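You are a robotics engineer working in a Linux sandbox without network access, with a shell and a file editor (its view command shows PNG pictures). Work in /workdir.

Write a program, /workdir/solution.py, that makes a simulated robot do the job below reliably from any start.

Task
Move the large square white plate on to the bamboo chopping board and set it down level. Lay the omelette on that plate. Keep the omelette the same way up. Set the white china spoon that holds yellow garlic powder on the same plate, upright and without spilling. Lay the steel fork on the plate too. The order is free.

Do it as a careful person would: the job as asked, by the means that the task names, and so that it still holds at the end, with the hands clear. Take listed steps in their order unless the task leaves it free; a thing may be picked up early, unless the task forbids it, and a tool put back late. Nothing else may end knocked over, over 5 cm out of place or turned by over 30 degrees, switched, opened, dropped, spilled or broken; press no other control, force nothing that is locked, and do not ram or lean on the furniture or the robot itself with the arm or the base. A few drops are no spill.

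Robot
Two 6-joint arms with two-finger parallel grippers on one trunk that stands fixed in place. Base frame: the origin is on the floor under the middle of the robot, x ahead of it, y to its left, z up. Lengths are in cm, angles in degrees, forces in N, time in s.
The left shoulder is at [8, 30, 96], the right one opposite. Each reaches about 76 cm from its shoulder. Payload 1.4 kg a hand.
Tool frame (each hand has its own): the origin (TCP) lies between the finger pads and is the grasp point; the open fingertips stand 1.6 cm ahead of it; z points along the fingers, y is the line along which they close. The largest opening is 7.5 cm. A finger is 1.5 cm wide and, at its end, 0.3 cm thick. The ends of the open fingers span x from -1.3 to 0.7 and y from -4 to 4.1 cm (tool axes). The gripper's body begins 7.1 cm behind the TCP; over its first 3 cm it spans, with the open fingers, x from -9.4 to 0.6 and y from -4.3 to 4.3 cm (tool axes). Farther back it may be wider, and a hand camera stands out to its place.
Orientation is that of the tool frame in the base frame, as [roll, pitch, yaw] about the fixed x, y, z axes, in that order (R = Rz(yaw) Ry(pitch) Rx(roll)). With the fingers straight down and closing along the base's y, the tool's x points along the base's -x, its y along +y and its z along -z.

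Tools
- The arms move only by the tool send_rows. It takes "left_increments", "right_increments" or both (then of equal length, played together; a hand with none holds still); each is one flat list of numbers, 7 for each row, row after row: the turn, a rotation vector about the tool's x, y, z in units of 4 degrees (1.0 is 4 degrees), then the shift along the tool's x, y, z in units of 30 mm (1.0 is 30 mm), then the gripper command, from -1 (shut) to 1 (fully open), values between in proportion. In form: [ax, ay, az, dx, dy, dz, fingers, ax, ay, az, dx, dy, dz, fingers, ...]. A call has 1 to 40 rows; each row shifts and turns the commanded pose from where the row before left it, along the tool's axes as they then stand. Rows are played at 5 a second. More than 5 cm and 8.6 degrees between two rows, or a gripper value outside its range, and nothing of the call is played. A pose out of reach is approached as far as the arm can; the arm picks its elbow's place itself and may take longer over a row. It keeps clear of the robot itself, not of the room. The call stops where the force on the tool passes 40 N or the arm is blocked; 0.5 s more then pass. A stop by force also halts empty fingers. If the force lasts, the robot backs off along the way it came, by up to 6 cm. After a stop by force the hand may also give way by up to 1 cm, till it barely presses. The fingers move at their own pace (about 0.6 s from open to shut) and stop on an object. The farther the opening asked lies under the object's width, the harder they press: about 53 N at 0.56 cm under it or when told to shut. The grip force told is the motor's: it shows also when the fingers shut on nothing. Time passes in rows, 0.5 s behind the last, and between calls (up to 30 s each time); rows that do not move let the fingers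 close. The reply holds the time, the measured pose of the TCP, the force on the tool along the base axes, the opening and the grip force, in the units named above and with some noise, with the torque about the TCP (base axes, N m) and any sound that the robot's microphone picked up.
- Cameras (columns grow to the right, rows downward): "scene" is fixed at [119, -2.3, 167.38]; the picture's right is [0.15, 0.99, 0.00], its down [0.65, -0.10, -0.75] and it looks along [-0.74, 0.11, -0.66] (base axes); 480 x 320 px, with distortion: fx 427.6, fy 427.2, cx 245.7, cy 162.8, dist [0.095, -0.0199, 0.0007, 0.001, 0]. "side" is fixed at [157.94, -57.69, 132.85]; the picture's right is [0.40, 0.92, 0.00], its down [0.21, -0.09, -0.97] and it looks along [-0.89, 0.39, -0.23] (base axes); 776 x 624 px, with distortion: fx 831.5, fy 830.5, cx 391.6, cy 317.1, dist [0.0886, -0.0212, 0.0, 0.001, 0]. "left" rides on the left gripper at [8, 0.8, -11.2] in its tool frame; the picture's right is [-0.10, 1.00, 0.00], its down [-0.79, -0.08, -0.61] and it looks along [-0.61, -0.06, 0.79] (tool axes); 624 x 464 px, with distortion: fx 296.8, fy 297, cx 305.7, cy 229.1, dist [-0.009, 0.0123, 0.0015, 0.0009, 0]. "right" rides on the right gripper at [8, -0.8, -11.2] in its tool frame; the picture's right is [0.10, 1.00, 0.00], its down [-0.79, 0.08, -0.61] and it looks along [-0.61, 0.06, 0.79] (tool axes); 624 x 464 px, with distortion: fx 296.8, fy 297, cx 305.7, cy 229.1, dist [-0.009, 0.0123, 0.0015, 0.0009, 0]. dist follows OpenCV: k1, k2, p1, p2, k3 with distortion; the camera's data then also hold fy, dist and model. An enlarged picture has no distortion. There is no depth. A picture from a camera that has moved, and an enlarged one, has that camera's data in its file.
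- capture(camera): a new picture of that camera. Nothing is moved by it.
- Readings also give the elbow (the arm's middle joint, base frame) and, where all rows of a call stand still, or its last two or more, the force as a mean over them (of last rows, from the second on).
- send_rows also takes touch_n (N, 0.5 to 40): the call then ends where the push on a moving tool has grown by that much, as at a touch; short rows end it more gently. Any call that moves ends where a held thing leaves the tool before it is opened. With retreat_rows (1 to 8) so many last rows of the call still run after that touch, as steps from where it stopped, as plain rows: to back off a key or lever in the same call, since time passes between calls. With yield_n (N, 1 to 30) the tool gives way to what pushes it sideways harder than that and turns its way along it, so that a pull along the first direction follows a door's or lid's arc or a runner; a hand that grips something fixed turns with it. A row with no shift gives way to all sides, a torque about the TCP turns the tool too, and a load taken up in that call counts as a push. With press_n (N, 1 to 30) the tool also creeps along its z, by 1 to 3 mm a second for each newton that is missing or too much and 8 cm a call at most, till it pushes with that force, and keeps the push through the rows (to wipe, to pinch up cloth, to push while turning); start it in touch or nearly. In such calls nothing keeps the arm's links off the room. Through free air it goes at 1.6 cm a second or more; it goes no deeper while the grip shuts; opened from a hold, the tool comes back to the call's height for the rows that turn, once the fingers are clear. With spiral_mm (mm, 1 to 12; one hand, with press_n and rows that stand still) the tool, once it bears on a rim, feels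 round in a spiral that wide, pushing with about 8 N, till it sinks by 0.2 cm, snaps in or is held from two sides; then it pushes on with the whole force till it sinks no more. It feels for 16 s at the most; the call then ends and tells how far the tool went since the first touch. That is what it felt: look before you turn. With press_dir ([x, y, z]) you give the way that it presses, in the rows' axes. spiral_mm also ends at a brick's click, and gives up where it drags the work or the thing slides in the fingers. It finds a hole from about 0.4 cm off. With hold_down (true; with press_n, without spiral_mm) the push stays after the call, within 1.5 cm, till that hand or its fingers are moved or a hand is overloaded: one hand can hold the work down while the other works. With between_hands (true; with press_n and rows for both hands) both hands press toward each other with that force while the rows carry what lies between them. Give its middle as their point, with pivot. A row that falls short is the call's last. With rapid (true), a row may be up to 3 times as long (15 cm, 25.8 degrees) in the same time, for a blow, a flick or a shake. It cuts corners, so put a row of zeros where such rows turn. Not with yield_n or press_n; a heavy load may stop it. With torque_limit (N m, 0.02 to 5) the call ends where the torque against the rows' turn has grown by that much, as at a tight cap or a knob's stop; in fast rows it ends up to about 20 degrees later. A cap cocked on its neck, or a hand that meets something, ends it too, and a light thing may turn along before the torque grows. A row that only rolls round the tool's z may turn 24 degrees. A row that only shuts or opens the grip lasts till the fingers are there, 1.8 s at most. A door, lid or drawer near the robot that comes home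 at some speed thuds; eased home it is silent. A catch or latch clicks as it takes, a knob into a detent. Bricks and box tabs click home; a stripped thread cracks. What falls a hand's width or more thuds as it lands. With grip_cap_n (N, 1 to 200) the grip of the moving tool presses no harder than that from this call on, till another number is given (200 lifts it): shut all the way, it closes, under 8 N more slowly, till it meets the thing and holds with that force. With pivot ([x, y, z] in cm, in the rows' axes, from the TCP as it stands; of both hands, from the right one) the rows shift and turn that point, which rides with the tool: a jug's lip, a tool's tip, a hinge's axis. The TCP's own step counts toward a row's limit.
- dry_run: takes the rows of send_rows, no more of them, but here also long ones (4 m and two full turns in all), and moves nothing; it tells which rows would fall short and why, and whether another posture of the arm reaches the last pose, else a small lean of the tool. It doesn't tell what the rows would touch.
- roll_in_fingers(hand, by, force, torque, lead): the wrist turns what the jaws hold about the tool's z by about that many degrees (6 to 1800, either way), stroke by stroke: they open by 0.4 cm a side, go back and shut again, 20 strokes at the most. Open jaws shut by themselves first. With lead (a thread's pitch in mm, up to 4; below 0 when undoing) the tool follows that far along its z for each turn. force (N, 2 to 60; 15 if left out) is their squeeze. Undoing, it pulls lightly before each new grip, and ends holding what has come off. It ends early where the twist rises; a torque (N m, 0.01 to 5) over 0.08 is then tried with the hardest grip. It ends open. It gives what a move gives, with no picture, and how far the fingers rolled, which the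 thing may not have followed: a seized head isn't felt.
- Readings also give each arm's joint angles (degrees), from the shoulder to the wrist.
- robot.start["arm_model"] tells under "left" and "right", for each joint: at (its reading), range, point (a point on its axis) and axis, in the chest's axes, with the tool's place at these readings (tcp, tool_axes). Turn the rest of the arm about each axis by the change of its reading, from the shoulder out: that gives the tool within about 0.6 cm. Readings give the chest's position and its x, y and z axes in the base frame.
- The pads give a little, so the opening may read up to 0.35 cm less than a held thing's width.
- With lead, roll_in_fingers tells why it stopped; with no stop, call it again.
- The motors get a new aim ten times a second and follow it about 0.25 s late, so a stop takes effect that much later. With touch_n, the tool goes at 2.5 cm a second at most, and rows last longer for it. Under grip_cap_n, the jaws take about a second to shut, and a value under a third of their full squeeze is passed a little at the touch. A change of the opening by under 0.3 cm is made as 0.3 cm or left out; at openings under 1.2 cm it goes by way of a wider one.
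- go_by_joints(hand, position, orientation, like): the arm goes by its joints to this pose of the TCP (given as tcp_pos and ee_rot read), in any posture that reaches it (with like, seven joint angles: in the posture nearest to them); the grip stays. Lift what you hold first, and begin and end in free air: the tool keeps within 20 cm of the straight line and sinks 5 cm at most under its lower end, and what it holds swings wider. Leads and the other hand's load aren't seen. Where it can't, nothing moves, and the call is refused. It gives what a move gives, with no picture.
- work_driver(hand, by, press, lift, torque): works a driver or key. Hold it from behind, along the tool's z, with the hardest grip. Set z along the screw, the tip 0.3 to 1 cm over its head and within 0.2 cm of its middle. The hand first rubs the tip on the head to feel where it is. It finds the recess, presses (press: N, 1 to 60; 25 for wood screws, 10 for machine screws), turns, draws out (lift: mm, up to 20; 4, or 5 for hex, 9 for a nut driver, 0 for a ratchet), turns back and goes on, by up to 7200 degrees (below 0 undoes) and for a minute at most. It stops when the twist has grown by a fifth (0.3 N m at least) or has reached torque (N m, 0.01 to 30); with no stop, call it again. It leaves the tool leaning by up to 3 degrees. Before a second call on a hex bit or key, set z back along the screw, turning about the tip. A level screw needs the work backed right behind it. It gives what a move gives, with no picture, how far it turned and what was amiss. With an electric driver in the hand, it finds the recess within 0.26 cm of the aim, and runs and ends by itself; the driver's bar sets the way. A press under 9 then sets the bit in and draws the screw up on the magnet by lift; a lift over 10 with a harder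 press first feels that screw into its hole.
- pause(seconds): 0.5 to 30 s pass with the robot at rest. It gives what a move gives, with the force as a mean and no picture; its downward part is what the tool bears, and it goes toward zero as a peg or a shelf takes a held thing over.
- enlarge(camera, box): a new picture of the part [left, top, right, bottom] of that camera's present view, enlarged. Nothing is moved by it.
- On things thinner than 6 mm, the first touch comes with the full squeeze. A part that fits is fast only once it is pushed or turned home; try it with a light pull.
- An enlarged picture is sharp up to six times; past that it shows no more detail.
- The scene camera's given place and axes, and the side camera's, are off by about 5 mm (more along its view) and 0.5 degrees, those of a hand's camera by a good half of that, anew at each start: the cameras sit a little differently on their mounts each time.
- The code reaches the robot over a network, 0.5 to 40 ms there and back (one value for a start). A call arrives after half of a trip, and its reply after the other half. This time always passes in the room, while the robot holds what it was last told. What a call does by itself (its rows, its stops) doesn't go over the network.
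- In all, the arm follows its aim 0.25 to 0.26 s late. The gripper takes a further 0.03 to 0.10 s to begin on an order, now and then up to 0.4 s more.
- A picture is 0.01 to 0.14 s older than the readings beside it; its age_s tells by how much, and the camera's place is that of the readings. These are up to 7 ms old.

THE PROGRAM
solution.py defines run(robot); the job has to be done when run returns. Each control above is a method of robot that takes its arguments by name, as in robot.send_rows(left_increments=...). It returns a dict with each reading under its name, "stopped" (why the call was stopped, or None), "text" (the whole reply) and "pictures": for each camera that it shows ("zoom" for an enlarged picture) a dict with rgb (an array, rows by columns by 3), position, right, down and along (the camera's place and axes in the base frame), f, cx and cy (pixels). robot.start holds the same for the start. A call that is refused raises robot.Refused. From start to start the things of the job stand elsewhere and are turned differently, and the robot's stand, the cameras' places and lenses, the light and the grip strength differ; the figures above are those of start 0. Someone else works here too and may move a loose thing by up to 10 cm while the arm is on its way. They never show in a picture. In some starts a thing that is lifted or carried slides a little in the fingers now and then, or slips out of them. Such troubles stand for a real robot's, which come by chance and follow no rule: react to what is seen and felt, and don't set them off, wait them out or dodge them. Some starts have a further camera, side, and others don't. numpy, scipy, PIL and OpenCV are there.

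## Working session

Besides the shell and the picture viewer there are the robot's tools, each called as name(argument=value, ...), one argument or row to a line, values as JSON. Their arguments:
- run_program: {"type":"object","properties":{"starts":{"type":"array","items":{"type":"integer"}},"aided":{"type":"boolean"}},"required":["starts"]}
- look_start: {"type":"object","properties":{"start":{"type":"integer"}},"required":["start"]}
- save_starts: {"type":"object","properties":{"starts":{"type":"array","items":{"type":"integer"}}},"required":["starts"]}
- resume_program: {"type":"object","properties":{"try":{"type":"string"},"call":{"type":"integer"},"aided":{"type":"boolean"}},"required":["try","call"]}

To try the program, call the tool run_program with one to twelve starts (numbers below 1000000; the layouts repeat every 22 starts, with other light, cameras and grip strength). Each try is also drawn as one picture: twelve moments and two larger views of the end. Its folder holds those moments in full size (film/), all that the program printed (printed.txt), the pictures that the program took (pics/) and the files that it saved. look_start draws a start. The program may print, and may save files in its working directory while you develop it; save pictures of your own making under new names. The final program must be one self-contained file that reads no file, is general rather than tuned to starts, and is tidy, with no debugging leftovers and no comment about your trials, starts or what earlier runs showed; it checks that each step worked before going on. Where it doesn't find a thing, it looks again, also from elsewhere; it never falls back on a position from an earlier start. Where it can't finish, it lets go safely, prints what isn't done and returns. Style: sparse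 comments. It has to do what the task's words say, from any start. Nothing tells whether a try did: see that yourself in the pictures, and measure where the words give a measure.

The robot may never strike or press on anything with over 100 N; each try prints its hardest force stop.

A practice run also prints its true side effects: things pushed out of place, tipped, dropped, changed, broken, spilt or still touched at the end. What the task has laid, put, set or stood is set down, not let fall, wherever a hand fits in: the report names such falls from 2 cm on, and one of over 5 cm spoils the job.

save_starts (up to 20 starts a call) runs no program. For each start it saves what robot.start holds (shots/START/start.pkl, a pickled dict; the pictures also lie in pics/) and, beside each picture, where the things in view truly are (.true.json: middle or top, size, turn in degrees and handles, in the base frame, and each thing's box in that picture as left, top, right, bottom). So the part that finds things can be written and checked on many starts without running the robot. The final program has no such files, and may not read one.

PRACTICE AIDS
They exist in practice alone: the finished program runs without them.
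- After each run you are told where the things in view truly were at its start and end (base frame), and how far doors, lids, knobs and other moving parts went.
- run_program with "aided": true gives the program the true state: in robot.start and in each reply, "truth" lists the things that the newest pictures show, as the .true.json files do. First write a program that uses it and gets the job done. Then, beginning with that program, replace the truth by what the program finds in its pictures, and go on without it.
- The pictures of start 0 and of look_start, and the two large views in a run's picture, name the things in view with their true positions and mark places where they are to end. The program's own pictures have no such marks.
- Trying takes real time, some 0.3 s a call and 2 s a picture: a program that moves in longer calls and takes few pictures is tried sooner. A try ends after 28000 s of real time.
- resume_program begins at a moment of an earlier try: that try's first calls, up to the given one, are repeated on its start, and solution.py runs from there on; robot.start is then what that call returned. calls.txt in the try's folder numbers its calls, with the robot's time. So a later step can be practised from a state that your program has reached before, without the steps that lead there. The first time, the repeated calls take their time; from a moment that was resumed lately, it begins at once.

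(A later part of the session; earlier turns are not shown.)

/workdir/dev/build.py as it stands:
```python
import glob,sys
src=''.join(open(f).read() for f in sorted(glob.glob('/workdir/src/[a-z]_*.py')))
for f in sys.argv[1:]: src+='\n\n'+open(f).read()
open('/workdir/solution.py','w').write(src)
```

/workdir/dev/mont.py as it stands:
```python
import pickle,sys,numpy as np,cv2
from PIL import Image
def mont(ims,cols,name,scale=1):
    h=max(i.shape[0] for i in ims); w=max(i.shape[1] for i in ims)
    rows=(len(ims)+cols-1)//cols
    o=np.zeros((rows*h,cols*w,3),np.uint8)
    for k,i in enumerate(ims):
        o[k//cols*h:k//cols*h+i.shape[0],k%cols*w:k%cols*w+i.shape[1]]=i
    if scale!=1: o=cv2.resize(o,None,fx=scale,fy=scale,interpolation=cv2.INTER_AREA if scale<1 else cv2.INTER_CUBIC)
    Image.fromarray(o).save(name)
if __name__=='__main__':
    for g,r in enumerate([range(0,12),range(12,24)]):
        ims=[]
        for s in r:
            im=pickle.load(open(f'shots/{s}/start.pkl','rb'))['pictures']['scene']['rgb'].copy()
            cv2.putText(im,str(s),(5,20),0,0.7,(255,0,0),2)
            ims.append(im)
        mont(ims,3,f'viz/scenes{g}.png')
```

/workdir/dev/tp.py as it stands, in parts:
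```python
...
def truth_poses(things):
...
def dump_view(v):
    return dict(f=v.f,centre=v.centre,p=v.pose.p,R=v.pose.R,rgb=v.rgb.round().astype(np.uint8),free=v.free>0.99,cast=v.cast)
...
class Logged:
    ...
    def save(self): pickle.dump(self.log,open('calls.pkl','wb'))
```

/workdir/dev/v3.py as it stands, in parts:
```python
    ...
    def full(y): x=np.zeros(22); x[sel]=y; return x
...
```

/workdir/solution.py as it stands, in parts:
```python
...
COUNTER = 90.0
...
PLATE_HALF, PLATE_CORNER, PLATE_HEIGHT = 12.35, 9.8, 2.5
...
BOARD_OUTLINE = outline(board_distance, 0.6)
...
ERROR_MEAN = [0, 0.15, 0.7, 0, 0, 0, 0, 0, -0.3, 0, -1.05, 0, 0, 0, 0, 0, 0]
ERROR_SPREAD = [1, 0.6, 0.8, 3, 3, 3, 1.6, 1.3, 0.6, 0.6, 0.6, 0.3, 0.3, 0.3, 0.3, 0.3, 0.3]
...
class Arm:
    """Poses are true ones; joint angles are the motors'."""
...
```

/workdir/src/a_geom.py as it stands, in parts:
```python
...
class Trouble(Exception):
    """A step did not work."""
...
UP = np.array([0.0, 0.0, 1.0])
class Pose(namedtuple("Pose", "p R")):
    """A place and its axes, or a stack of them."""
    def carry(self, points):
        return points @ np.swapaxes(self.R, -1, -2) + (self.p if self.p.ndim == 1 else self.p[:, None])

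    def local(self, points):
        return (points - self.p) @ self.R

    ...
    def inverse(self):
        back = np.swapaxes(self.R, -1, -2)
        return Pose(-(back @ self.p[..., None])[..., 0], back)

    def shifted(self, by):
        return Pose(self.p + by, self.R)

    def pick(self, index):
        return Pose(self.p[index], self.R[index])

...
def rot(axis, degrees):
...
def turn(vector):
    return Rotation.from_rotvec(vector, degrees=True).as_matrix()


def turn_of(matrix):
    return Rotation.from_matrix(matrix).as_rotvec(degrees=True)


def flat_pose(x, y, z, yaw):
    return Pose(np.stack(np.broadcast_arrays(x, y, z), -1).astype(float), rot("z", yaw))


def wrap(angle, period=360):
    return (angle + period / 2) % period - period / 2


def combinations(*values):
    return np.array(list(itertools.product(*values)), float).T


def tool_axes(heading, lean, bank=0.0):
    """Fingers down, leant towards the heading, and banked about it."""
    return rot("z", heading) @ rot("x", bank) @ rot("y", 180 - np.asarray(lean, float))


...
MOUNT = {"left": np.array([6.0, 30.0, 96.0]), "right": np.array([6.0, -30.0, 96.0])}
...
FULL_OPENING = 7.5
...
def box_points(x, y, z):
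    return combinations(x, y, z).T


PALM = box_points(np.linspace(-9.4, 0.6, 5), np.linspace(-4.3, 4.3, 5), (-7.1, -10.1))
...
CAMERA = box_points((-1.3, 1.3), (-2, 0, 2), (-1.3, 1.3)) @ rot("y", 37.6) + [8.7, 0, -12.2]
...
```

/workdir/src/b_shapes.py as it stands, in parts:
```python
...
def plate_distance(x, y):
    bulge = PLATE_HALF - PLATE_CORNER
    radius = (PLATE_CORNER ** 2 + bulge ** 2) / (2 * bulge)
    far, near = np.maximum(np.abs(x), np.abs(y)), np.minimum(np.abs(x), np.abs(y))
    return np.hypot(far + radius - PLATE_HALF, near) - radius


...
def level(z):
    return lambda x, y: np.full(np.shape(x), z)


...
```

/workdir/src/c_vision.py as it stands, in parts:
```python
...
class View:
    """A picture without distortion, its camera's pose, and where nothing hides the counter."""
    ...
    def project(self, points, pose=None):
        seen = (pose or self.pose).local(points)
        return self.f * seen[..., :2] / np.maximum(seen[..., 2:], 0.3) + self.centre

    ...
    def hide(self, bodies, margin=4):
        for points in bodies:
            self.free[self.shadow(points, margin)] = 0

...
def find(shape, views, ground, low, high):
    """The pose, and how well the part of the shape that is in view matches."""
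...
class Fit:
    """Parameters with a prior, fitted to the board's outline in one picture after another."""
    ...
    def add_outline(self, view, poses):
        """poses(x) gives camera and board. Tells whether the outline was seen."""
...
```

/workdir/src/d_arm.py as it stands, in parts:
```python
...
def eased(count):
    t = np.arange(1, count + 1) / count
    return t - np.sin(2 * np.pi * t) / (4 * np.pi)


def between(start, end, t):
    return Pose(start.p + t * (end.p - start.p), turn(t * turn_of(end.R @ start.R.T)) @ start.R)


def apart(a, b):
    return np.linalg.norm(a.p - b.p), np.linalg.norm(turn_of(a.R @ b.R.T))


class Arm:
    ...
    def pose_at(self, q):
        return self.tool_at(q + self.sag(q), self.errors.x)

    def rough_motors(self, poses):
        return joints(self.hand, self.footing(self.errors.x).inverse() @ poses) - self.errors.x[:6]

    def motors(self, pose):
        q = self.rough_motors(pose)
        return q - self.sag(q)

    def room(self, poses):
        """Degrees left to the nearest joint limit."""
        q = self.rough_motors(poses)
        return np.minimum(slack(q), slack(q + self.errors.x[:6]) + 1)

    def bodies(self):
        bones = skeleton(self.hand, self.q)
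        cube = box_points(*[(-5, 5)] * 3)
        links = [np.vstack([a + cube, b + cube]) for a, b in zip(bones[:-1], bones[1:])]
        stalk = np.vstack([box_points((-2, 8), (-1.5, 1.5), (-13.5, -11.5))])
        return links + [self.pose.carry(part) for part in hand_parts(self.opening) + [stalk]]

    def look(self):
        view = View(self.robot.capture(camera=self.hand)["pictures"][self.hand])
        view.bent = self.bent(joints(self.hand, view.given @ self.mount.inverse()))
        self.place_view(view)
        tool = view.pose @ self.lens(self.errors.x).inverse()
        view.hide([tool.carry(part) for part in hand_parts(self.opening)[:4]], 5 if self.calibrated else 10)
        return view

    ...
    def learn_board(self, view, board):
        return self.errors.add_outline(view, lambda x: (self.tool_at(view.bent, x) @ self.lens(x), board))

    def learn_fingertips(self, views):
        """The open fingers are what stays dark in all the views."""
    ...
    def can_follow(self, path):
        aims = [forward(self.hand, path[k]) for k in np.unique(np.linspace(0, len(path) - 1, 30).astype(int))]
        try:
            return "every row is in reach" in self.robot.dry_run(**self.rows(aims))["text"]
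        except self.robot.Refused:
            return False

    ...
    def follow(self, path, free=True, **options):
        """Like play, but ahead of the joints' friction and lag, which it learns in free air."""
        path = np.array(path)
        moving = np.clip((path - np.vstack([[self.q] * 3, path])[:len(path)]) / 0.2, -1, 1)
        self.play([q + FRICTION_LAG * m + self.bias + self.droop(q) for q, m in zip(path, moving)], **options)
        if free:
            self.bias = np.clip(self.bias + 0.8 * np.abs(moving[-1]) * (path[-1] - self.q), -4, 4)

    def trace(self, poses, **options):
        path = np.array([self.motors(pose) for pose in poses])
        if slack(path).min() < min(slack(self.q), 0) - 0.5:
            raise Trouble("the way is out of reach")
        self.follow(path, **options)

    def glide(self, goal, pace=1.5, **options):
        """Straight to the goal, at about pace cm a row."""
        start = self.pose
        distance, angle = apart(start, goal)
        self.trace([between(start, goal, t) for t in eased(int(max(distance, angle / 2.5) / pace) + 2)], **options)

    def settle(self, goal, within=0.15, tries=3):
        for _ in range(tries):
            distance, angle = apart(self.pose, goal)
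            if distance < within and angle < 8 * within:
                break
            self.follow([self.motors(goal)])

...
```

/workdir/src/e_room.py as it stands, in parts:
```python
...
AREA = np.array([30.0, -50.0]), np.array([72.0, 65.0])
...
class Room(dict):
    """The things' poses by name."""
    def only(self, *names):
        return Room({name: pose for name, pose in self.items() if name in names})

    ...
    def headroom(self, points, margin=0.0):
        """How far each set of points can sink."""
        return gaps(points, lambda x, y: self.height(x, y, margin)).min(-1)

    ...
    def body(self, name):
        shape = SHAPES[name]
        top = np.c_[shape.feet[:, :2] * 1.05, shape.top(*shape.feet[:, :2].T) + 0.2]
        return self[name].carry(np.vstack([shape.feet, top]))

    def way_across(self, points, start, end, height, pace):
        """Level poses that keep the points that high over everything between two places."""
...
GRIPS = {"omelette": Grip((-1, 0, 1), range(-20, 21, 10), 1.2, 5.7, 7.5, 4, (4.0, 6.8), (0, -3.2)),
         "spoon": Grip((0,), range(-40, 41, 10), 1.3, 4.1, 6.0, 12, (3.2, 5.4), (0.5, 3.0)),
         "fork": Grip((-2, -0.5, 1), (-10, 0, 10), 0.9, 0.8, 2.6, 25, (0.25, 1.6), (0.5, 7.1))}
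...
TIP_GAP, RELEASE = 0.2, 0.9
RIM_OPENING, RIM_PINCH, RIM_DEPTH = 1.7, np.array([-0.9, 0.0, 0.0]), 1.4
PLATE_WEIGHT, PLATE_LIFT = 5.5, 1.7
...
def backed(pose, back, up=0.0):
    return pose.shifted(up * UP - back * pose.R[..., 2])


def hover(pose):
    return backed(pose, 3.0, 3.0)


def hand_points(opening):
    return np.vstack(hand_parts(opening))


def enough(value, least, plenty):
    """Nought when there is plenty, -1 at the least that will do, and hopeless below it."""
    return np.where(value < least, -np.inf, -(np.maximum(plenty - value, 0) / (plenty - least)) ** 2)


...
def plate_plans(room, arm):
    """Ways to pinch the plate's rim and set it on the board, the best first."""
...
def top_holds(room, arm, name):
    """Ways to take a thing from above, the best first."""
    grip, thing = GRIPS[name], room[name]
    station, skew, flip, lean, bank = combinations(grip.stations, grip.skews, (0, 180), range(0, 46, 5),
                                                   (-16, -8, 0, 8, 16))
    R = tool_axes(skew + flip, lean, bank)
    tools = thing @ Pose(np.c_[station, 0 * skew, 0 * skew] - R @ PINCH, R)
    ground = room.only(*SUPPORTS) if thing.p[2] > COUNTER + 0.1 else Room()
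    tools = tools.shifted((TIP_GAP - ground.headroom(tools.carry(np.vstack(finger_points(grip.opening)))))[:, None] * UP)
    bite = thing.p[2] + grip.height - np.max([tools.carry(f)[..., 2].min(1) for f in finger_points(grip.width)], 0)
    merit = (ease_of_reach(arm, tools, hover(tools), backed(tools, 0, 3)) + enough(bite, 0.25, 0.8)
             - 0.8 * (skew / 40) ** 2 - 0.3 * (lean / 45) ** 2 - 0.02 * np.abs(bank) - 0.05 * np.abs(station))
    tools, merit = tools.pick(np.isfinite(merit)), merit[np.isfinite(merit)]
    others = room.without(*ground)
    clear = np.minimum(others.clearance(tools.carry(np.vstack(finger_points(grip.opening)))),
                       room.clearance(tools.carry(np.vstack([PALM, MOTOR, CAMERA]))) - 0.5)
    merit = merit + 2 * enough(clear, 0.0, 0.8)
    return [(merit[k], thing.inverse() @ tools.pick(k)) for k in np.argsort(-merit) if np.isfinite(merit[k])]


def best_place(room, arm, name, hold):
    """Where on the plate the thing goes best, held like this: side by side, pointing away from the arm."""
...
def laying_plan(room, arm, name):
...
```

```bash
cd /workdir; sed -i 's|- 0.8 \* (skew / 40) \*\* 2|- 0.8 * (skew / max(grip.skews)) ** 2|' src/e_room.py
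cat > src/f_job.py <<'E'


# ---------------------------------------------------------------- the job

class Lost(Trouble):
    """A thing is not where it was taken to be."""


class Job:
    def __init__(self, robot):
        self.robot = robot
        self.arms = {hand: Arm(robot, hand) for hand in MOUNT}
        self.left = self.arms["left"]
        self.scene = View(robot.start["pictures"]["scene"])
        self.room = Room()
        self.done = set()

    # ------------------------------------------------------------ getting about

    def travel(self, arm, goal, pace=4.0):
        """By the joints, in an arc that clears everything."""
        start, end = arm.q, arm.motors(goal)
        points = hand_points(arm.gap)
        for lift in range(0, 41, 5):
            def way(t):
                return start + t * (end - start) - [0, lift * np.sin(np.pi * t), 0, 0, 0, 0]

            poses = [arm.pose_at(way(t)) for t in np.linspace(0, 1, 21)]
            swept = np.array([pose.carry(points) for pose in poses])
            over = np.minimum(self.room.headroom(swept, 1.5), swept[..., 2].min(1) - COUNTER - 3)
            steps = np.array([apart(a, b) for a, b in zip(poses, poses[1:])]).max(0) * 20
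            path = [way(t) for t in eased(int(1.4 * max(steps[0], steps[1] / 1.8) / pace) + 2)]
            if over.min() >= min(over[0], over[-1], 2.5) - 0.3 and arm.can_follow(path):
                return arm.follow(path)
        raise Trouble(f"the {arm.hand} arm has no free way")

    def park(self, arm):
        side = np.sign(MOUNT[arm.hand][1])
        if arm.pose.p[2] < COUNTER + 4:
            arm.glide(Pose(np.r_[arm.pose.p[:2] - [3, 0], COUNTER + 8], arm.pose.R), 2.5)
        self.travel(arm, Pose(np.array([21.0, 35 * side, 105]), tool_axes(18 * side, 20)))

    # ------------------------------------------------------------ looking

    def zoom(self, low, high):
        """An enlarged scene picture of that part of the counter."""
        corners = self.scene.project(box_points(*zip(low, high), (COUNTER, COUNTER + 5)))
        size = np.array(self.scene.free.shape[::-1])
        box = np.r_[corners.min(0).clip(0, size - 40), corners.max(0).clip(40, size)]
        view = View(self.robot.enlarge(camera="scene", box=[int(v) for v in box])["pictures"]["zoom"])
        view.pose = self.scene.pose
        for arm in self.arms.values():
            view.hide(arm.bodies())
        return view

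    def zoom_on(self, name, spare=4.0):
        reach = SHAPES[name].size + spare
        return self.zoom(self.room[name].p[:2] - reach, self.room[name].p[:2] + reach)

    def ground(self, name):
        if name in GRIPS:
            return self.room.only("board", "plate").height
        return level(COUNTER + SCALE_HEIGHT * (name == "plate"))

    def locate(self, name, views, reach=None):
        """Finds the thing anywhere, or within reach of where it was."""
        area = AREA if reach is None else (self.room[name].p[:2] - reach, self.room[name].p[:2] + reach)
        pose, score = find(SHAPES[name], views, self.ground(name), *area)
        if score < SHAPES[name].sure:
            raise Lost(f"the {name} is not to be seen")
        self.room[name] = pose
        return pose

    def survey(self):
        """Finds board and plate, and sets the scene camera right by the board."""
        whole = self.zoom(*AREA)
        board, plate = self.locate("board", [whole]), self.locate("plate", [whole])
        self.room.setdefault("scale", flat_pose(*plate.p[:2], COUNTER, 0))
        view = self.zoom_on("board", 0)
        view.hide([self.room.body("plate")])

        def poses(x):
            return Pose(view.given.p + x[:3], turn(x[3:6]) @ view.given.R), flat_pose(x[6], x[7], COUNTER, x[8])

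        fit = Fit([0] * 6 + [*board.p[:2], board.yaw], [0.5] * 3 + [0.4] * 3 + [0.6, 0.6, 2])
        if not fit.add_outline(view, poses):
            raise Lost("the board's outline is not to be seen")
        self.scene.pose, self.room["board"] = poses(fit.x)
        self.locate("plate", [self.zoom_on("plate")], 2)

    def board_views(self, arm):
        """Hand poses that show the board well, each as unlike the others as can be."""
        board, plate = self.room["board"], self.room["plate"]
        x, y, z, heading, lean, roll = np.hstack([
            combinations(np.arange(24, 53, 4), board.p[1] + np.arange(-30, 31, 6), (101, 104, 108),
                         np.arange(-100, 101, 20), *manner)
            for manner in (((0, 15, 30), (0,)), ((60, 75), (-90, 90)))])
        poses = Pose(np.c_[x, y, z], tool_axes(heading, lean) @ rot("z", roll))
        poses = poses.pick(arm.room(poses) > 12)
        hand = poses.carry(np.vstack([PALM[::3], CAMERA[::3]]))
        poses = poses.pick((hand[..., 2].min(1) > COUNTER + 10) & (hand[..., 0].min(1) > 17))
        eyes = poses @ arm.mount
        marks = board.carry(np.c_[BOARD_OUTLINE[0][::4], np.full(len(BOARD_OUTLINE[0][::4]), 0.5)])
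        seen = eyes.inverse().carry(marks)
        u, v = np.moveaxis(seen[..., :2] / np.maximum(seen[..., 2:], 0.1), -1, 0)
        rays = eyes.p[:, None] - marks
        crossing = plate.local(marks + rays * (plate.p[2] + PLATE_HEIGHT - marks[:, 2:]) / rays[..., 2:])
        worth = ((np.abs(u) < 0.92) & (v > -0.66) & (v < 0.2) & ((v < -0.1) | (np.abs(np.abs(u) - 0.45) > 0.2))
                 & (plate_distance(crossing[..., 0], crossing[..., 1]) > 1.5)
                 & (rays[..., 2] > 0.25 * np.linalg.norm(rays, axis=2))).mean(1)
        good = worth > 0.75 * worth.max()
        poses, worth = poses.pick(good), worth[good]
        q = arm.rough_motors(poses) * [1.5, 1, 1, 1, 1, 0.5]
        chosen = [worth.argmax()]
        while True:
            yield poses.pick(chosen[-1])
            chosen.append((np.linalg.norm(q[:, None] - q[chosen], axis=2).min(1) * worth).argmax())

    def calibrate(self, arm):
        arm.errors, views = Fit(ERROR_MEAN, ERROR_SPREAD), []
        arm.grip(FULL_OPENING)
        for goal in itertools.islice(self.board_views(arm), 14):
            try:
                self.travel(arm, goal)
            except Trouble:
                continue
            view = arm.look()
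            view.hide([self.room.body("plate")], 8 if views else 25)
            if arm.learn_board(view, self.room["board"]):
                views.append(view)
            if len(views) == 6:
                break
        if len(views) < 4:
            raise Lost(f"the {arm.hand} hand's camera does not see the board")
        arm.learn_fingertips(views)
        arm.calibrated = True

    def overview(self, x, y):
        """What the left hand sees from high over that spot, or as near as it gets."""
        arm = self.left
        heading = np.degrees(np.arctan2(*((x, y) - MOUNT["left"][:2])[::-1]))
        back, lean = combinations(range(8, 30, 3), range(0, 41, 5))
        poses = Pose([x, y, COUNTER + 15] - back[:, None] * rot("z", heading)[:, 0], tool_axes(heading, lean))
        aside = np.abs(back - 15 * np.tan(np.radians(lean + 25)))
        arm.grip(FULL_OPENING)
        self.travel(arm, poses.pick((enough(arm.room(poses), 4, 10) - 0.1 * aside - 0.03 * lean).argmax()))
        return arm.look()

    def seek(self, names, attempt=0):
        """Looks over the counter beside the board, each time from other places."""
        x, y = self.room["board"].p[:2] + [(-3, 0), (6, 7), (-8, -9)][attempt % 3]
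        views = [self.overview(x, y + ahead) for ahead in (14, 32)]
        self.park(self.left)
        low, high = np.array([AREA[0][0], y - 8]), AREA[1]
        views.append(self.zoom(low, high))
        for name in names:
            pose, score = find(SHAPES[name], views, self.ground(name), low, high)
            self.room.pop(name, None)
            if score > 0.7 * SHAPES[name].sure:
                self.room[name] = pose

    # ------------------------------------------------------------ the plate

    def plate_plan(self):
        for arm in self.arms.values():
            for plan in plate_plans(self.room, arm)[:6]:
                take, put = self.room["plate"] @ plan.hold, plan.place @ plan.hold
                stops = [backed(take, 4.5, 6), backed(take, 4.5), take, put, backed(put, 4.5), backed(put, 4.5, 6)]
                ends = [arm.q] + [arm.motors(pose) for pose in stops]
                if arm.can_follow(np.vstack([np.linspace(a, b, 6) for a, b in zip(ends, ends[1:])])):
                    return plan
        raise Trouble("the plate is out of reach")

    def move_plate(self):
        plan = self.plate_plan()
        arm = plan.arm
        if not arm.calibrated:
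            self.calibrate(arm)
            plan = self.plate_plan()
        arm.grip(RIM_OPENING)
        plate = self.room["plate"]
        take = plate @ plan.hold
        self.travel(arm, backed(take, 4.5, 6))
        arm.glide(backed(take, 4.5))
        arm.settle(backed(take, 4.5))
        arm.look()
        arm.glide(take, 0.8)
        arm.settle(take)
        arm.look()
        arm.grip(0, 200, rest=4)
        if not 0.1 < arm.opening < 1.2:
            raise Trouble("the fingers have not caught the plate's rim")
        hold = plate.inverse() @ arm.pose
        unloaded = arm.bias
        arm.load = PLATE_WEIGHT, hold.inverse().p
        arm.glide(backed(arm.pose, 0, PLATE_LIFT), 0.5)
        arm.settle(backed(plate @ hold, 0, PLATE_LIFT), 0.25)
        arm.look()
        start, end = plate.shifted(PLATE_LIFT * UP), plan.place.shifted(PLATE_LIFT * UP)
        arm.trace([between(start, end, t) @ hold for t in eased(26)])
        arm.settle(end @ hold, 0.25)
        arm.look()
        arm.glide(plan.place @ hold, 0.4, free=False)
        arm.load, arm.bias = NO_LOAD, unloaded
        arm.follow([arm.motors(plan.place @ hold)], free=False)
        arm.grip(RIM_OPENING, rest=3)
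        self.room["plate"] = plan.place
        arm.settle(plan.place @ plan.hold, 0.2, 1)
        arm.look()
        arm.glide(backed(plan.place @ plan.hold, 4.5), 0.8)
        arm.glide(backed(plan.place @ plan.hold, 4.5, 6))
        if arm is not self.left:
            self.park(arm)
        self.locate("plate", [self.overview(*plan.place.p[:2]), self.zoom_on("plate")], 5)

    # ------------------------------------------------------------ the things

    def close_in(self, name):
        """Brings the hand over the thing, until a fresh look agrees with the plan."""
        arm = self.left
        arm.grip(FULL_OPENING)
        for _ in range(5):
            plan = laying_plan(self.room, arm, name)
            if plan is None:
                raise Trouble(f"there is no safe way to take the {name}")
            before = self.room[name]
            self.travel(arm, hover(before @ plan.hold))
            now = self.locate(name, [arm.look()], 12)
            if abs(wrap(now.yaw - before.yaw)) > 90 and SHAPES[name].period == 180:
                now = self.room[name] = now @ flat_pose(0, 0, 0, 180)
            distance, angle = apart(before, now)
            if distance < 0.8 and angle < 10:
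                return plan
        raise Lost(f"the {name} does not stay in place")

    def lay(self, name):
        arm, grip, shape = self.left, GRIPS[name], SHAPES[name]
        plan = self.close_in(name)
        thing = self.room[name]
        take = thing @ plan.hold
        arm.grip(grip.opening)
        arm.glide(backed(take, 0, 2.6))
        arm.settle(backed(take, 0, 2.6))
        self.locate(name, [arm.look()], 1.5)
        arm.glide(backed(take, 0, 0.5), 0.6)
        arm.glide(take, 0.3, free=False)
        arm.look()
        arm.grip(0, grip.force, rest=8)
        if not grip.widths[0] < arm.opening < grip.widths[1]:
            raise Trouble(f"the fingers have not caught the {name}")
        hold = thing.inverse() @ arm.pose
        del self.room[name]
        merit, place = best_place(self.room, arm, name, hold)
        points = np.vstack([shape.feet, hold.carry(hand_points(arm.opening))])
        way = self.room.way_across(points, thing, place, 1.0, 1.2)
        arm.glide(way.pick(0) @ hold, 0.7)
        arm.trace([way.pick(k) @ hold for k in range(1, len(way.p))])
        arm.settle(way.pick(-1) @ hold, 0.2)
        view = arm.look()
        carried = arm.pose @ hold.inverse()
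        seen, score = find(shape, [view], level(carried.p[2]), carried.p[:2] - 3, carried.p[:2] + 3)
        arm.glide(place @ hold, 0.4, free=False)
        arm.grip(arm.opening + RELEASE, rest=4)
        self.room[name] = place
        arm.glide(backed(arm.pose, 0, 2.6), 0.7)
        arm.glide(hover(place @ hold))
        arm.grip(FULL_OPENING, rest=2)
        self.locate(name, [arm.look()], 3)

    def work(self):
        for arm in self.arms.values():
            self.park(arm)
        self.survey()
        self.calibrate(self.left)
        self.move_plate()
        self.seek(GRIPS)
        for name in GRIPS:
            self.lay(name)
        self.park(self.left)
E
cat > dev/trace.py <<'E'
import functools
def fmt(v):
    if isinstance(v,Pose):
        return f"({v.p[0]:.2f} {v.p[1]:.2f} {v.p[2]:.2f} y{v.yaw:.0f})" if v.p.ndim==1 else 'poses'
    if isinstance(v,Shape): return v.name
    if isinstance(v,Arm): return v.hand
    if isinstance(v,Plan): return f"plan m={v.merit:.2f} lean={np.degrees(np.arcsin(-v.hold.R[2,0])):.0f} bank={np.degrees(np.arcsin(v.hold.R[2,1])):.0f} hold={fmt(v.hold)} place={fmt(v.place)}"
    if isinstance(v,float): return f"{v:.2f}"
    if isinstance(v,tuple): return ' '.join(fmt(a) for a in v)
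    if isinstance(v,(str,int,type(None))): return str(v)
    return '.'
DEV={'views':[],'finds':[]}
def traced(owner,name,extra=None):
    f=owner[name] if isinstance(owner,dict) else getattr(owner,name)
    def g(*a,**k):
        try: r=f(*a,**k)
        except Exception as e:
            print(f"#{DEV['robot'].n} {name} {fmt(a)} !! {type(e).__name__} {e}"); raise
        print(f"#{DEV['robot'].n} {name} {fmt(a) if not extra else extra(r,*a,**k)}"+('' if extra or r is None else ' -> '+fmt(r)))
        return r
    if isinstance(owner,dict): owner[name]=g
    else: setattr(owner,name,g)
def miss(arm,goal):
    return f"miss {arm.pose.p-goal.p} {turn_of(arm.pose.R@goal.R.T).round(1)} z={arm.pose.p[2]:.2f} bias {arm.bias} F={arm.reply[arm.hand+'_wrist_force']} o={arm.opening}"
def found(r,shape,views,ground,low,high):
    T=DEV['robot'].truth; s=''
    ids=[]
    for v in views:
        if not hasattr(v,'id'): v.id=len(DEV['views']); DEV['views'].append(dump_view(v))
        ids.append(v.id)
    t=None
    if T:
        P=truth_poses(list(T.values())); job=DEV['job']
        if 'board' in job.room and 'G' not in DEV and shape.name!='board' and len(job.room)>2:
            G=job.room['board']@P['board'].inverse()
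            DEV['G']=G if abs(wrap(G.yaw))<90 else job.room['board']@flat_pose(0,0,0,180)@P['board'].inverse()
        if shape.name in P:
            t=DEV.get('G',flat_pose(0,0,0,0))@P[shape.name]; s=f" off {r[0].p-t.p} {wrap(r[0].yaw-t.yaw,shape.period):.0f}"
    DEV['finds'].append(dict(name=shape.name,ids=ids,low=low,high=high,pose=tuple(r[0]),score=r[1],truth=t and tuple(t),room={k:tuple(v) for k,v in DEV['job'].room.items()},n=DEV['robot'].n))
    return f"{shape.name} {len(views)}v {fmt(r[0])} score {r[1]:.2f}{s}"
traced(globals(),'find',found)
for n in ('laying_plan',): traced(globals(),n)
for n in ('move_plate','plate_plan','lay','seek','survey'): traced(Job,n)
traced(Job,'calibrate',lambda r,job,a:f"{a.hand} {a.errors.x} {[round(float(np.median(np.abs(f(a.errors.x)))),2) for f in a.errors.terms]} t={a.reply['time']}")
traced(Job,'travel',lambda r,job,a,g,*x:miss(a,g))
traced(Arm,'glide',lambda r,a,g,*x,**k:miss(a,g))
traced(Arm,'settle',lambda r,a,g,*x,**k:miss(a,g))
traced(Arm,'grip',lambda r,a,*x,**k:f"{x} o={a.opening} f={a.reply[a.hand+'_grasp_force']} z={a.pose.p[2]:.2f}")
def looked(r,a):
    T=DEV['robot'].truth
    return ' '.join(f"{n[:9]}:{t['centre']},{t.get('tilt','')}" for n,t in T.items() if n in('square dinner plate','fork','china garlic spoon','omelette') and DEV.get(n)!=(t['centre'],t.get('tilt')) and not DEV.update({n:(t['centre'],t.get('tilt'))}))
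traced(Arm,'look',looked)
_init=Job.__init__
def init(self,robot): DEV['job']=self; _init(self,robot)
Job.__init__=init
_run=globals().get('run') or (lambda robot: Job(robot).work())
def run(robot):
    DEV['robot']=robot=Logged(robot); t=time.time()
    try: _run(robot)
    finally:
        robot.save(); pickle.dump({k:DEV[k] for k in ('views','finds')},open('views.pkl','wb')); print('real',round(time.time()-t))
E
python3 dev/build.py dev/tp.py dev/trace.py
```

```text
(no output)
```

run_program(
  starts=[0],
  aided=true,
)

```text
start 0: the program crashed; ended at 120 s after 87 calls; force stops 0; side effects: omelette is still touched; picture: runs/009_start0/film.png
truly, at the start (base frame, cm): square dinner plate middle [50.0, -12.0, 93.1], turned -90.0 degrees; chopping board top [50.7, 10.5, 91.7], turned 0.0 degrees; omelette middle [46.5, 33.0, 91.0]; china garlic spoon middle [57.9, 30.4, 91.4], turned 100.0 degrees; fork middle [35.4, 42.6, 91.1], turned 83.0 degrees; bamboo chopping board middle [49.0, 13.0, 90.9], turned 0.0 degrees; kitchen scale tare button middle [39.4, -17.5, 91.9], slid to -0.0 (shut 0.0, open 0.2); kitchen scale middle [48.0, -12.0, 90.9], turned -90.0 degrees
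truly, at the end (base frame, cm): square dinner plate middle [49.7, 11.6, 93.0], turned -90.0 degrees; chopping board top [50.7, 10.5, 91.7], turned 0.0 degrees; omelette middle [46.5, 32.9, 91.0]; china garlic spoon middle [57.9, 30.4, 91.4], turned 100.0 degrees; fork middle [35.4, 42.6, 91.1], turned 83.0 degrees; bamboo chopping board middle [49.0, 13.0, 90.9], turned 0.0 degrees; kitchen scale tare button middle [39.4, -17.5, 91.9], slid to -0.0 (shut 0.0, open 0.2); china salt spoon middle [73.5, 46.9, 91.6], turned -57.0 degrees; flat woven place mat middle [82.9, 30.2, 90.1], its own corners [[62.0, 47.5, 90.1], [74.6, 4.3, 90.1], [103.6, 12.8, 90.1], [91.0, 56.0, 90.1]], 100% lying open; kitchen scale middle [48.0, -12.0, 90.9], turned -90.0 degrees; glass mushroom bowl middle [77.7, 55.1, 93.0], turned -90.0 degrees
truly, parts that move: kitchen scale tare button slides from 0 (shut) to 2 (open) mm: -0 at the start, -0 to -0 on the way, -0 at the end; top right island drawer slides from 0 (shut) to 475 (open) mm: 0 at the start, 0 to 0 on the way, 0 at the end; second right island drawer slides from 0 (shut) to 475 (open) mm: 0 at the start, 0 to 0 on the way, 0 at the end; island cupboard door turns from 0 (shut) to 108 (open) degrees: 0 at the start, 0 to 0 on the way, 0 at the end
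#69 travel miss [-0.29  0.33  0.03] [0.  0.6 0.4] z=105.03 bias [-0.23 -0.1   0.21  0.14  0.19  0.17] F=[-2.4, -1.9, -3.3] o=7.47
#70 look 
#72 travel miss [-0.16 -0.01  0.02] [-0.1  0.2 -0.1] z=105.02 bias [-0.31 -0.02  0.25 -0.16  0.19 -0.1 ] F=[0.4, 1.8, 1.4] o=7.47
#73 find omelette 3v (47.34 33.71 90.00 y21) score 0.82 off [-0.06 -0.04  0.  ] -2
#73 find spoon 3v (58.44 33.19 90.00 y-59) score 0.65 off [-0.05  0.25  0.  ] -159
#73 find fork 3v (36.10 42.55 90.03 y84) score 0.52 off [-0.18 -0.77  0.03] 1
#73 seek . .
#74 grip (7.5,) o=7.47 f=0.0 z=105.00
#74 laying_plan . left omelette -> plan m=-0.09 lean=25 bank=0 hold=(-0.52 0.00 1.92 y180) place=(49.51 9.37 92.80 y-22)
#76 travel miss [-0.18 -0.19  0.  ] [-0.5  0.2 -0.2] z=97.65 bias [-0.17  0.16  0.08 -0.35 -0.23 -0.03] F=[-3.1, 0.0, -1.6] o=7.47
#77 look 
#77 find omelette 1v (47.40 33.77 90.00 y25) score 0.93 off [0.   0.02 0.  ] 2
#78 grip (7.5,) o=7.47 f=0.1 z=97.66
#79 glide miss [0.11 0.   0.14] [ 0.3 -0.1 -0.1] z=94.67 bias [-0.16  0.06  0.43 -0.51  0.04 -0.11] F=[-0.2, -0.3, 0.6] o=7.47
#82 settle miss [-0.01  0.04 -0.05] [0.1 0.  0.2] z=94.47 bias [-0.16  0.06 -0.33 -0.1  -0.03 -0.03] F=[-2.4, -0.2, -1.8] o=7.47
#83 look 
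#83 find omelette 1v (47.52 33.89 90.00 y23) score 0.93 off [0.12 0.14 0.  ] 0
#84 glide miss [0.02 0.05 0.27] [ 0.  -0.3  0.2] z=92.70 bias [-0.15  0.33 -0.26 -0.19  0.01  0.02] F=[-3.8, 0.1, 0.6] o=7.47
#85 glide miss [0.08 0.03 0.01] [-0.1 -0.1  0.1] z=91.93 bias [-0.15  0.33 -0.26 -0.19  0.01  0.02] F=[-1.5, 0.2, 0.5] o=7.47
#86 look 
#87 grip (0, 4) o=3.07 f=3.4 z=91.75
#87 lay . omelette !! Trouble the fingers have not caught the omelette
real 321
Traceback (most recent call last):
  File "solution.py", line 1278, in run
    try: _run(robot)
         ~~~~^^^^^^^
  File "solution.py", line 1275, in <lambda>
    _run=globals().get('run') or (lambda robot: Job(robot).work())
                                                ~~~~~~~~~~~~~~~^^
  File "solution.py", line 1183, in work
    self.lay(name)
    ~~~~~~~~^^^^^^
  File "solution.py", line 1235, in g
    try: r=f(*a,**k)
           ~^^^^^^^^
  File "solution.py", line 1155, in lay
    raise Trouble(f"the fingers have not caught the {name}")
<run_path>.Trouble: the fingers have not caught the omelette
```

```bash
cd /workdir; head -60 runs/009_start0/printed.txt | cut -c1-260; ls runs/009_start0/pics | grep png | tail -30 | tr '\n' ' '; wc solution.py
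```

```text
#2 travel miss [0.04 0.02 0.  ] [ 0.2 -0.2  0.3] z=105.00 bias [ 0.04  0.08 -0.06  0.15  0.03  0.18] F=[1.2, -2.1, 2.7] o=7.5
#4 travel miss [-0.01 -0.09  0.04] [ 0.  -0.  -0.3] z=105.04 bias [ 0.19 -0.05  0.1  -0.04  0.04  0.02] F=[1.2, -0.7, 2.0] o=7.5
#5 find board 1v (50.28 13.72 90.00 y1) score 0.97 off [1.28 0.72 0.  ] 1
#5 find plate 1v (51.90 -11.05 91.80 y0) score 0.74 off [1.9  0.95 0.  ] 0
#7 find plate 1v (50.95 -11.10 91.80 y0) score 0.84 off [-0.03  0.15  0.  ] -0
#7 survey .
#8 grip (7.5,) o=7.5 f=0.0 z=104.99
#10 travel miss [-0.16  0.13 -0.13] [0.2 0.4 0.3] z=107.87 bias [ 0.07  0.17 -0.28 -0.01  0.26  0.3 ] F=[-2.0, 0.7, -2.2] o=7.5
#11 look square di:[50.0, -12.0, 93.1],0 omelette:[46.5, 33.0, 91.0], china gar:[57.9, 30.4, 91.4],0 fork:[35.4, 42.6, 91.1],0
#13 travel miss [ 0.17 -0.08  0.06] [-0.1  0.2 -0.2] z=104.06 bias [-0.13 -0.08  0.01 -0.   -0.2   0.18] F=[2.2, -1.4, 1.9] o=7.5
#14 look 
#16 travel miss [-0.06  0.05  0.18] [ 0.5 -0.5  0.4] z=104.18 bias [ 0.06  0.44 -0.08  0.06  0.48  0.17] F=[1.7, -2.2, 0.2] o=7.5
#17 look 
#19 travel miss [-0.09  0.07 -0.55] [ 0.7  0.8 -0.2] z=103.45 bias [ 0.09  0.17 -0.25 -0.22  0.29 -0.05] F=[-1.5, 2.5, -1.5] o=7.5
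#20 look 
#22 travel miss [ 0.09 -0.12  0.02] [-0.5  0.1  0.3] z=101.02 bias [ 0.09  0.    0.02 -0.24 -0.01  0.23] F=[-2.7, 3.1, -2.5] o=7.5
#23 look 
#25 travel miss [0.06 0.02 0.15] [ 0.2 -0.3  0.1] z=101.15 bias [ 0.03  0.11  0.2  -0.29  0.15  0.18] F=[1.5, -0.2, 2.2] o=7.5
#26 look 
#26 calibrate left [-0.03  0.1   1.14 -4.03 -1.03  1.93 -0.29  0.41 -0.06  0.06 -1.58 -0.44 -0.31 -0.04 -0.01  0.55 -0.08] [0.28, 0.38, 0.51, 0.18, 0.36, 0.28, 0.49] t=36.3
#27 plate_plan . -> plan m=-0.17 lean=0 bank=78 hold=(-10.96 0.90 2.12 y90) place=(49.98 12.55 91.75 y0)
#28 grip (1.7,) o=1.73 f=0.1 z=101.07
#30 travel miss [ 0.07  0.05 -0.14] [-0.1  0.2  0.2] z=100.75 bias [ 0.05  0.01  0.27 -0.54  0.08  0.55] F=[-0.6, 5.4, -0.2] o=1.73
#31 glide miss [0.11 0.11 0.19] [-0.2  0.1  0.1] z=95.08 bias [ 0.02  0.31  0.15 -0.62 -0.03  0.55] F=[-0.6, 1.2, 2.5] o=1.73
#34 settle miss [ 0.2   0.2  -0.24] [ 0.3 -0.1  0.4] z=94.65 bias [-0.04  0.43 -0.24 -0.17 -0.17  0.22] F=[-0.1, -0.4, -0.1] o=1.73
#35 look 
#36 glide miss [-0.23 -0.16  0.19] [ 0.2 -0.2 -0. ] z=94.11 bias [ 0.11  0.45 -0.02 -0.4   0.16  0.15] F=[-2.6, 3.0, 0.7] o=1.73
#39 settle miss [-0.13 -0.05 -0.05] [ 0.1 -0.  -0.1] z=93.86 bias [ 0.22  0.45 -0.18  0.01  0.36  0.17] F=[-2.2, 5.0, 1.2] o=1.73
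#40 look 
#41 grip (0, 200) o=0.42 f=52.8 z=93.81
#42 glide miss [-0.01 -0.26 -0.87] [ 0.8  1.5 -0.9] z=94.34 bias [ 0.2  -0.15  0.27 -1.4   0.2   0.29] F=[-0.2, -1.8, -7.7] o=0.42
#45 settle miss [ 0.25  0.03 -0.09] [ 0.   0.4 -0.3] z=95.42 bias [ 0.08 -0.61  0.14 -2.7  -4.    0.87] F=[0.9, -4.4, -8.8] o=0.42
#46 look square di:[50.0, -12.0, 94.6],1
#50 settle miss [-0.09 -0.03 -0.39] [ 0.5  0.7 -0.3] z=95.08 bias [ 0.27  0.12 -0.26 -4.   -2.04  1.35] F=[-0.2, -0.4, -4.9] o=0.42
#51 look square di:[49.6, 11.6, 94.1],2
#52 glide miss [ 0.07 -0.11  0.33] [ 0.4  0.1 -0.2] z=94.10 bias [ 0.27  0.12 -0.26 -4.   -2.04  1.35] F=[-0.3, -0.4, -1.8] o=0.42
#54 grip (1.7,) o=1.72 f=0.0 z=93.80
#54 settle miss [-0.02  0.08 -0.06] [ 0.9  0.2 -0.1] z=93.80 bias [ 0.22  0.45 -0.18  0.01  0.36  0.17] F=[-1.1, 0.8, 0.9] o=1.72
#55 look square di:[49.7, 11.6, 93.0],0
#56 glide miss [ 0.17  0.05 -0.23] [ 0.7  0.4 -0.2] z=94.61 bias [-0.01  0.06 -0.17  0.1  -0.11 -0.28] F=[2.0, -1.1, -1.9] o=1.72
#57 glide miss [ 0.05  0.13 -0.11] [-0.3  0.   0.2] z=100.73 bias [-0.02  0.03 -0.29  0.22 -0.15 -0.08] F=[0.7, 1.9, -2.7] o=1.72
#58 grip (7.5,) o=7.47 f=0.2 z=100.75
#60 travel miss [-0.07  0.05  0.09] [ 0.2 -0.1 -0.2] z=105.09 bias [-0.06  0.11 -0.23  0.04  0.02 -0.2 ] F=[-4.3, 0.6, -3.6] o=7.47
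#61 look 
#62 find plate 2v (50.68 12.35 91.80 y1) score 0.84 off [ 0.05 -0.    0.1 ] 1
#62 move_plate .
#63 grip (7.5,) o=7.47 f=0.0 z=105.09
#65 travel miss [ 0.18 -0.25  0.09] [-0.1 -0.4  0.1] z=105.09 bias [ 0.17  0.06 -0.08  0.25  0.07  0.24] F=[2.0, -0.4, 1.5] o=7.47
#66 look 
#67 grip (7.5,) o=7.47 f=0.0 z=105.09
#69 travel miss [-0.29  0.33  0.03] [0.  0.6 0.4] z=105.03 bias [-0.23 -0.1   0.21  0.14  0.19  0.17] F=[-2.4, -1.9, -3.3] o=7.47
#70 look 
#72 travel miss [-0.16 -0.01  0.02] [-0.1  0.2 -0.1] z=105.02 bias [-0.31 -0.02  0.25 -0.16  0.19 -0.1 ] F=[0.4, 1.8, 1.4] o=7.47
#73 find omelette 3v (47.34 33.71 90.00 y21) score 0.82 off [-0.06 -0.04  0.  ] -2
#73 find spoon 3v (58.44 33.19 90.00 y-59) score 0.65 off [-0.05  0.25  0.  ] -159
#73 find fork 3v (36.10 42.55 90.03 y84) score 0.52 off [-0.18 -0.77  0.03] 1
#73 seek . .
#74 grip (7.5,) o=7.47 f=0.0 z=105.00
#74 laying_plan . left omelette -> plan m=-0.09 lean=25 bank=0 hold=(-0.52 0.00 1.92 y180) place=(49.51 9.37 92.80 y-22)
#76 travel miss [-0.18 -0.19  0.  ] [-0.5  0.2 -0.2] z=97.65 bias [-0.17  0.16  0.08 -0.35 -0.23 -0.03] F=[-3.1, 0.0, -1.6] o=7.47
000_left.png 000_right.png 000_scene.png 000_side.png 005_zoom.png 006_zoom.png 008_zoom.png 012_left.png 016_left.png 019_left.png 023_left.png 026_left.png 030_left.png 040_left.png 046_left.png 053_left.png 059_left.png 064_left.png 072_left.png 073_zoom.png 077_left.png 082_left.png 085_zoom.png 090_left.png 097_left.png 101_left.png  1280  6720 59910 solution.py
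```

View /workdir/runs/009_start0/film.png

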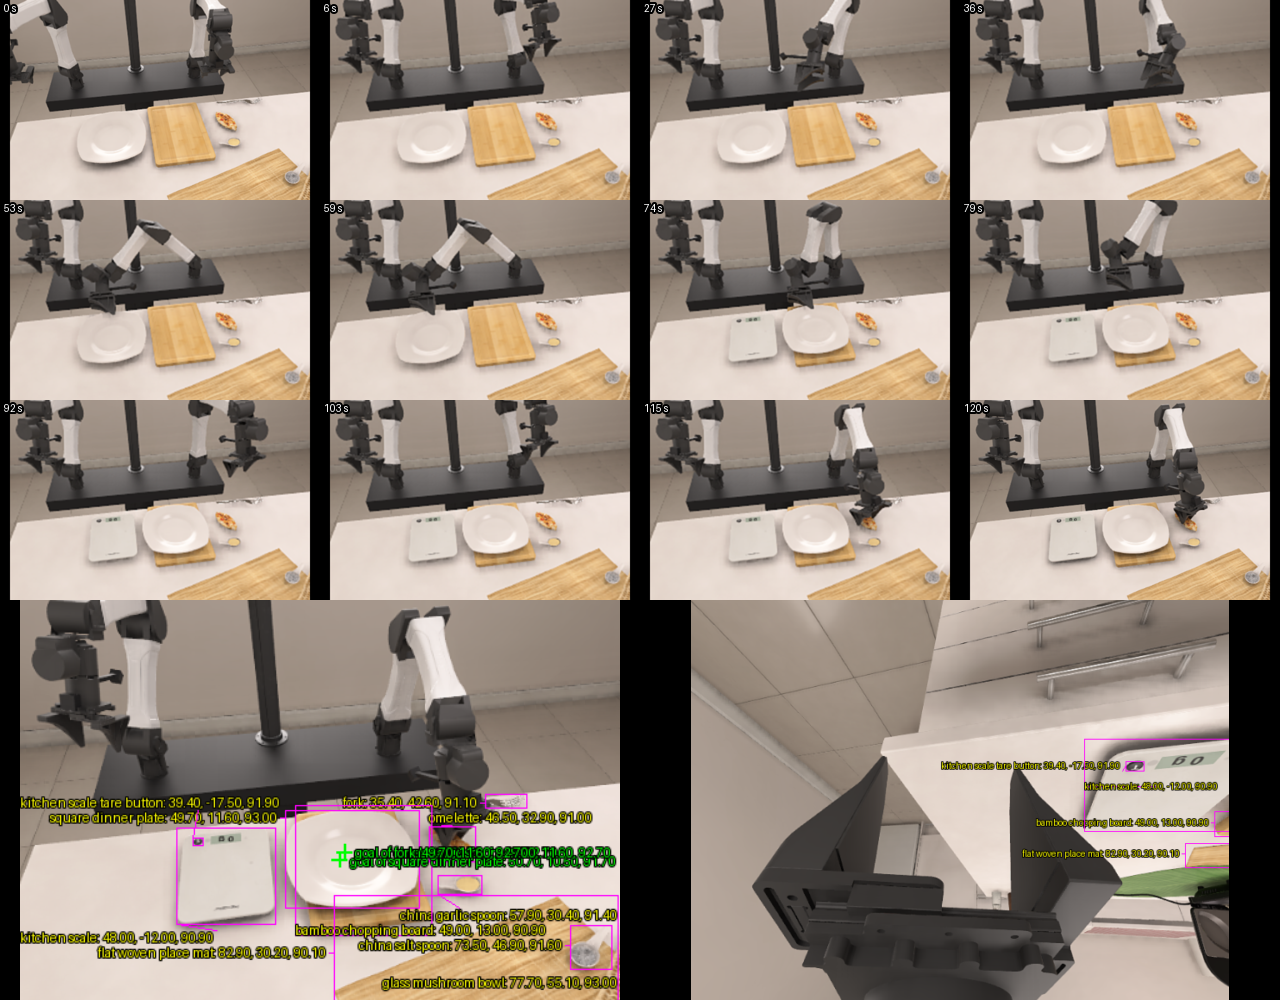

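```bash
cd /workdir; cat > dev/pics.py <<'E'
import sys,glob,numpy as np,cv2
from PIL import Image
from mont import mont
run=glob.glob(f'/workdir/runs/{int(sys.argv[1]):03d}_*')[0]
fs=sorted(glob.glob(run+'/pics/*.png'))
if sys.argv[2].startswith('-'): fs=fs[int(sys.argv[2]):]
else: fs=[f for n in sys.argv[2:] for f in fs if int(f.split('/')[-1][:3])==int(n)]
ims=[]
for f in fs:
    im=np.array(Image.open(f).convert('RGB')); cv2.putText(im,f.split('/')[-1][:-4],(5,20),0,0.7,(255,0,0),2); ims.append(im)
mont(ims,3,'/workdir/viz/a.png',0.8 if len(ims)>3 else 1)
E
python3 dev/pics.py 9 40 46 53 59 64 72 90 97 101; python3 - <<'E'
import pickle
L=pickle.load(open('/workdir/runs/009_start0/calls.pkl','rb'))
print(L[-1][2]['text'])
E
```

```text
time: 119.5
left_tcp_pos: [46.12, 32.58, 91.18]
left_ee_rot: [-180.0, 21.0, -153.8]
left_wrist_force: [-1.3, 0.5, 1.1]
left_mean force: [-1.34, 0.01, 0.48]
left_ft_torque: [-0.02, 0.0, -0.05]
left_opening: 3.07
left_grasp_force: 3.4
left_joint angles: [-2.6, 20.9, 0.0, 95.2, 44.5, 98.2, 22.2]
left_elbow: [17.4, 30.52, 120.69]
right_tcp_pos: [21.27, -35.05, 105.2]
right_ee_rot: [-179.7, 19.7, 162.0]
right_wrist_force: [1.2, -0.4, 0.2]
right_mean force: [0.31, -0.51, 0.3]
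right_ft_torque: [-0.02, 0.04, 0.02]
right_opening: 7.5
right_grasp_force: 0.1
right_joint angles: [-18.0, -29.3, 0.0, 109.1, 80.5, 90.3, 0.0]
right_elbow: [-4.4, -26.6, 119.01]
left joints allow a turn about the tool's z of: [140.0, -90.0]
chest position: [0.02, 0.0, 95.98]
chest axes: [[1.0, 0.0, 0.0], [0.0, 1.0, 0.0], [0.0, 0.0, 1.0]]
```

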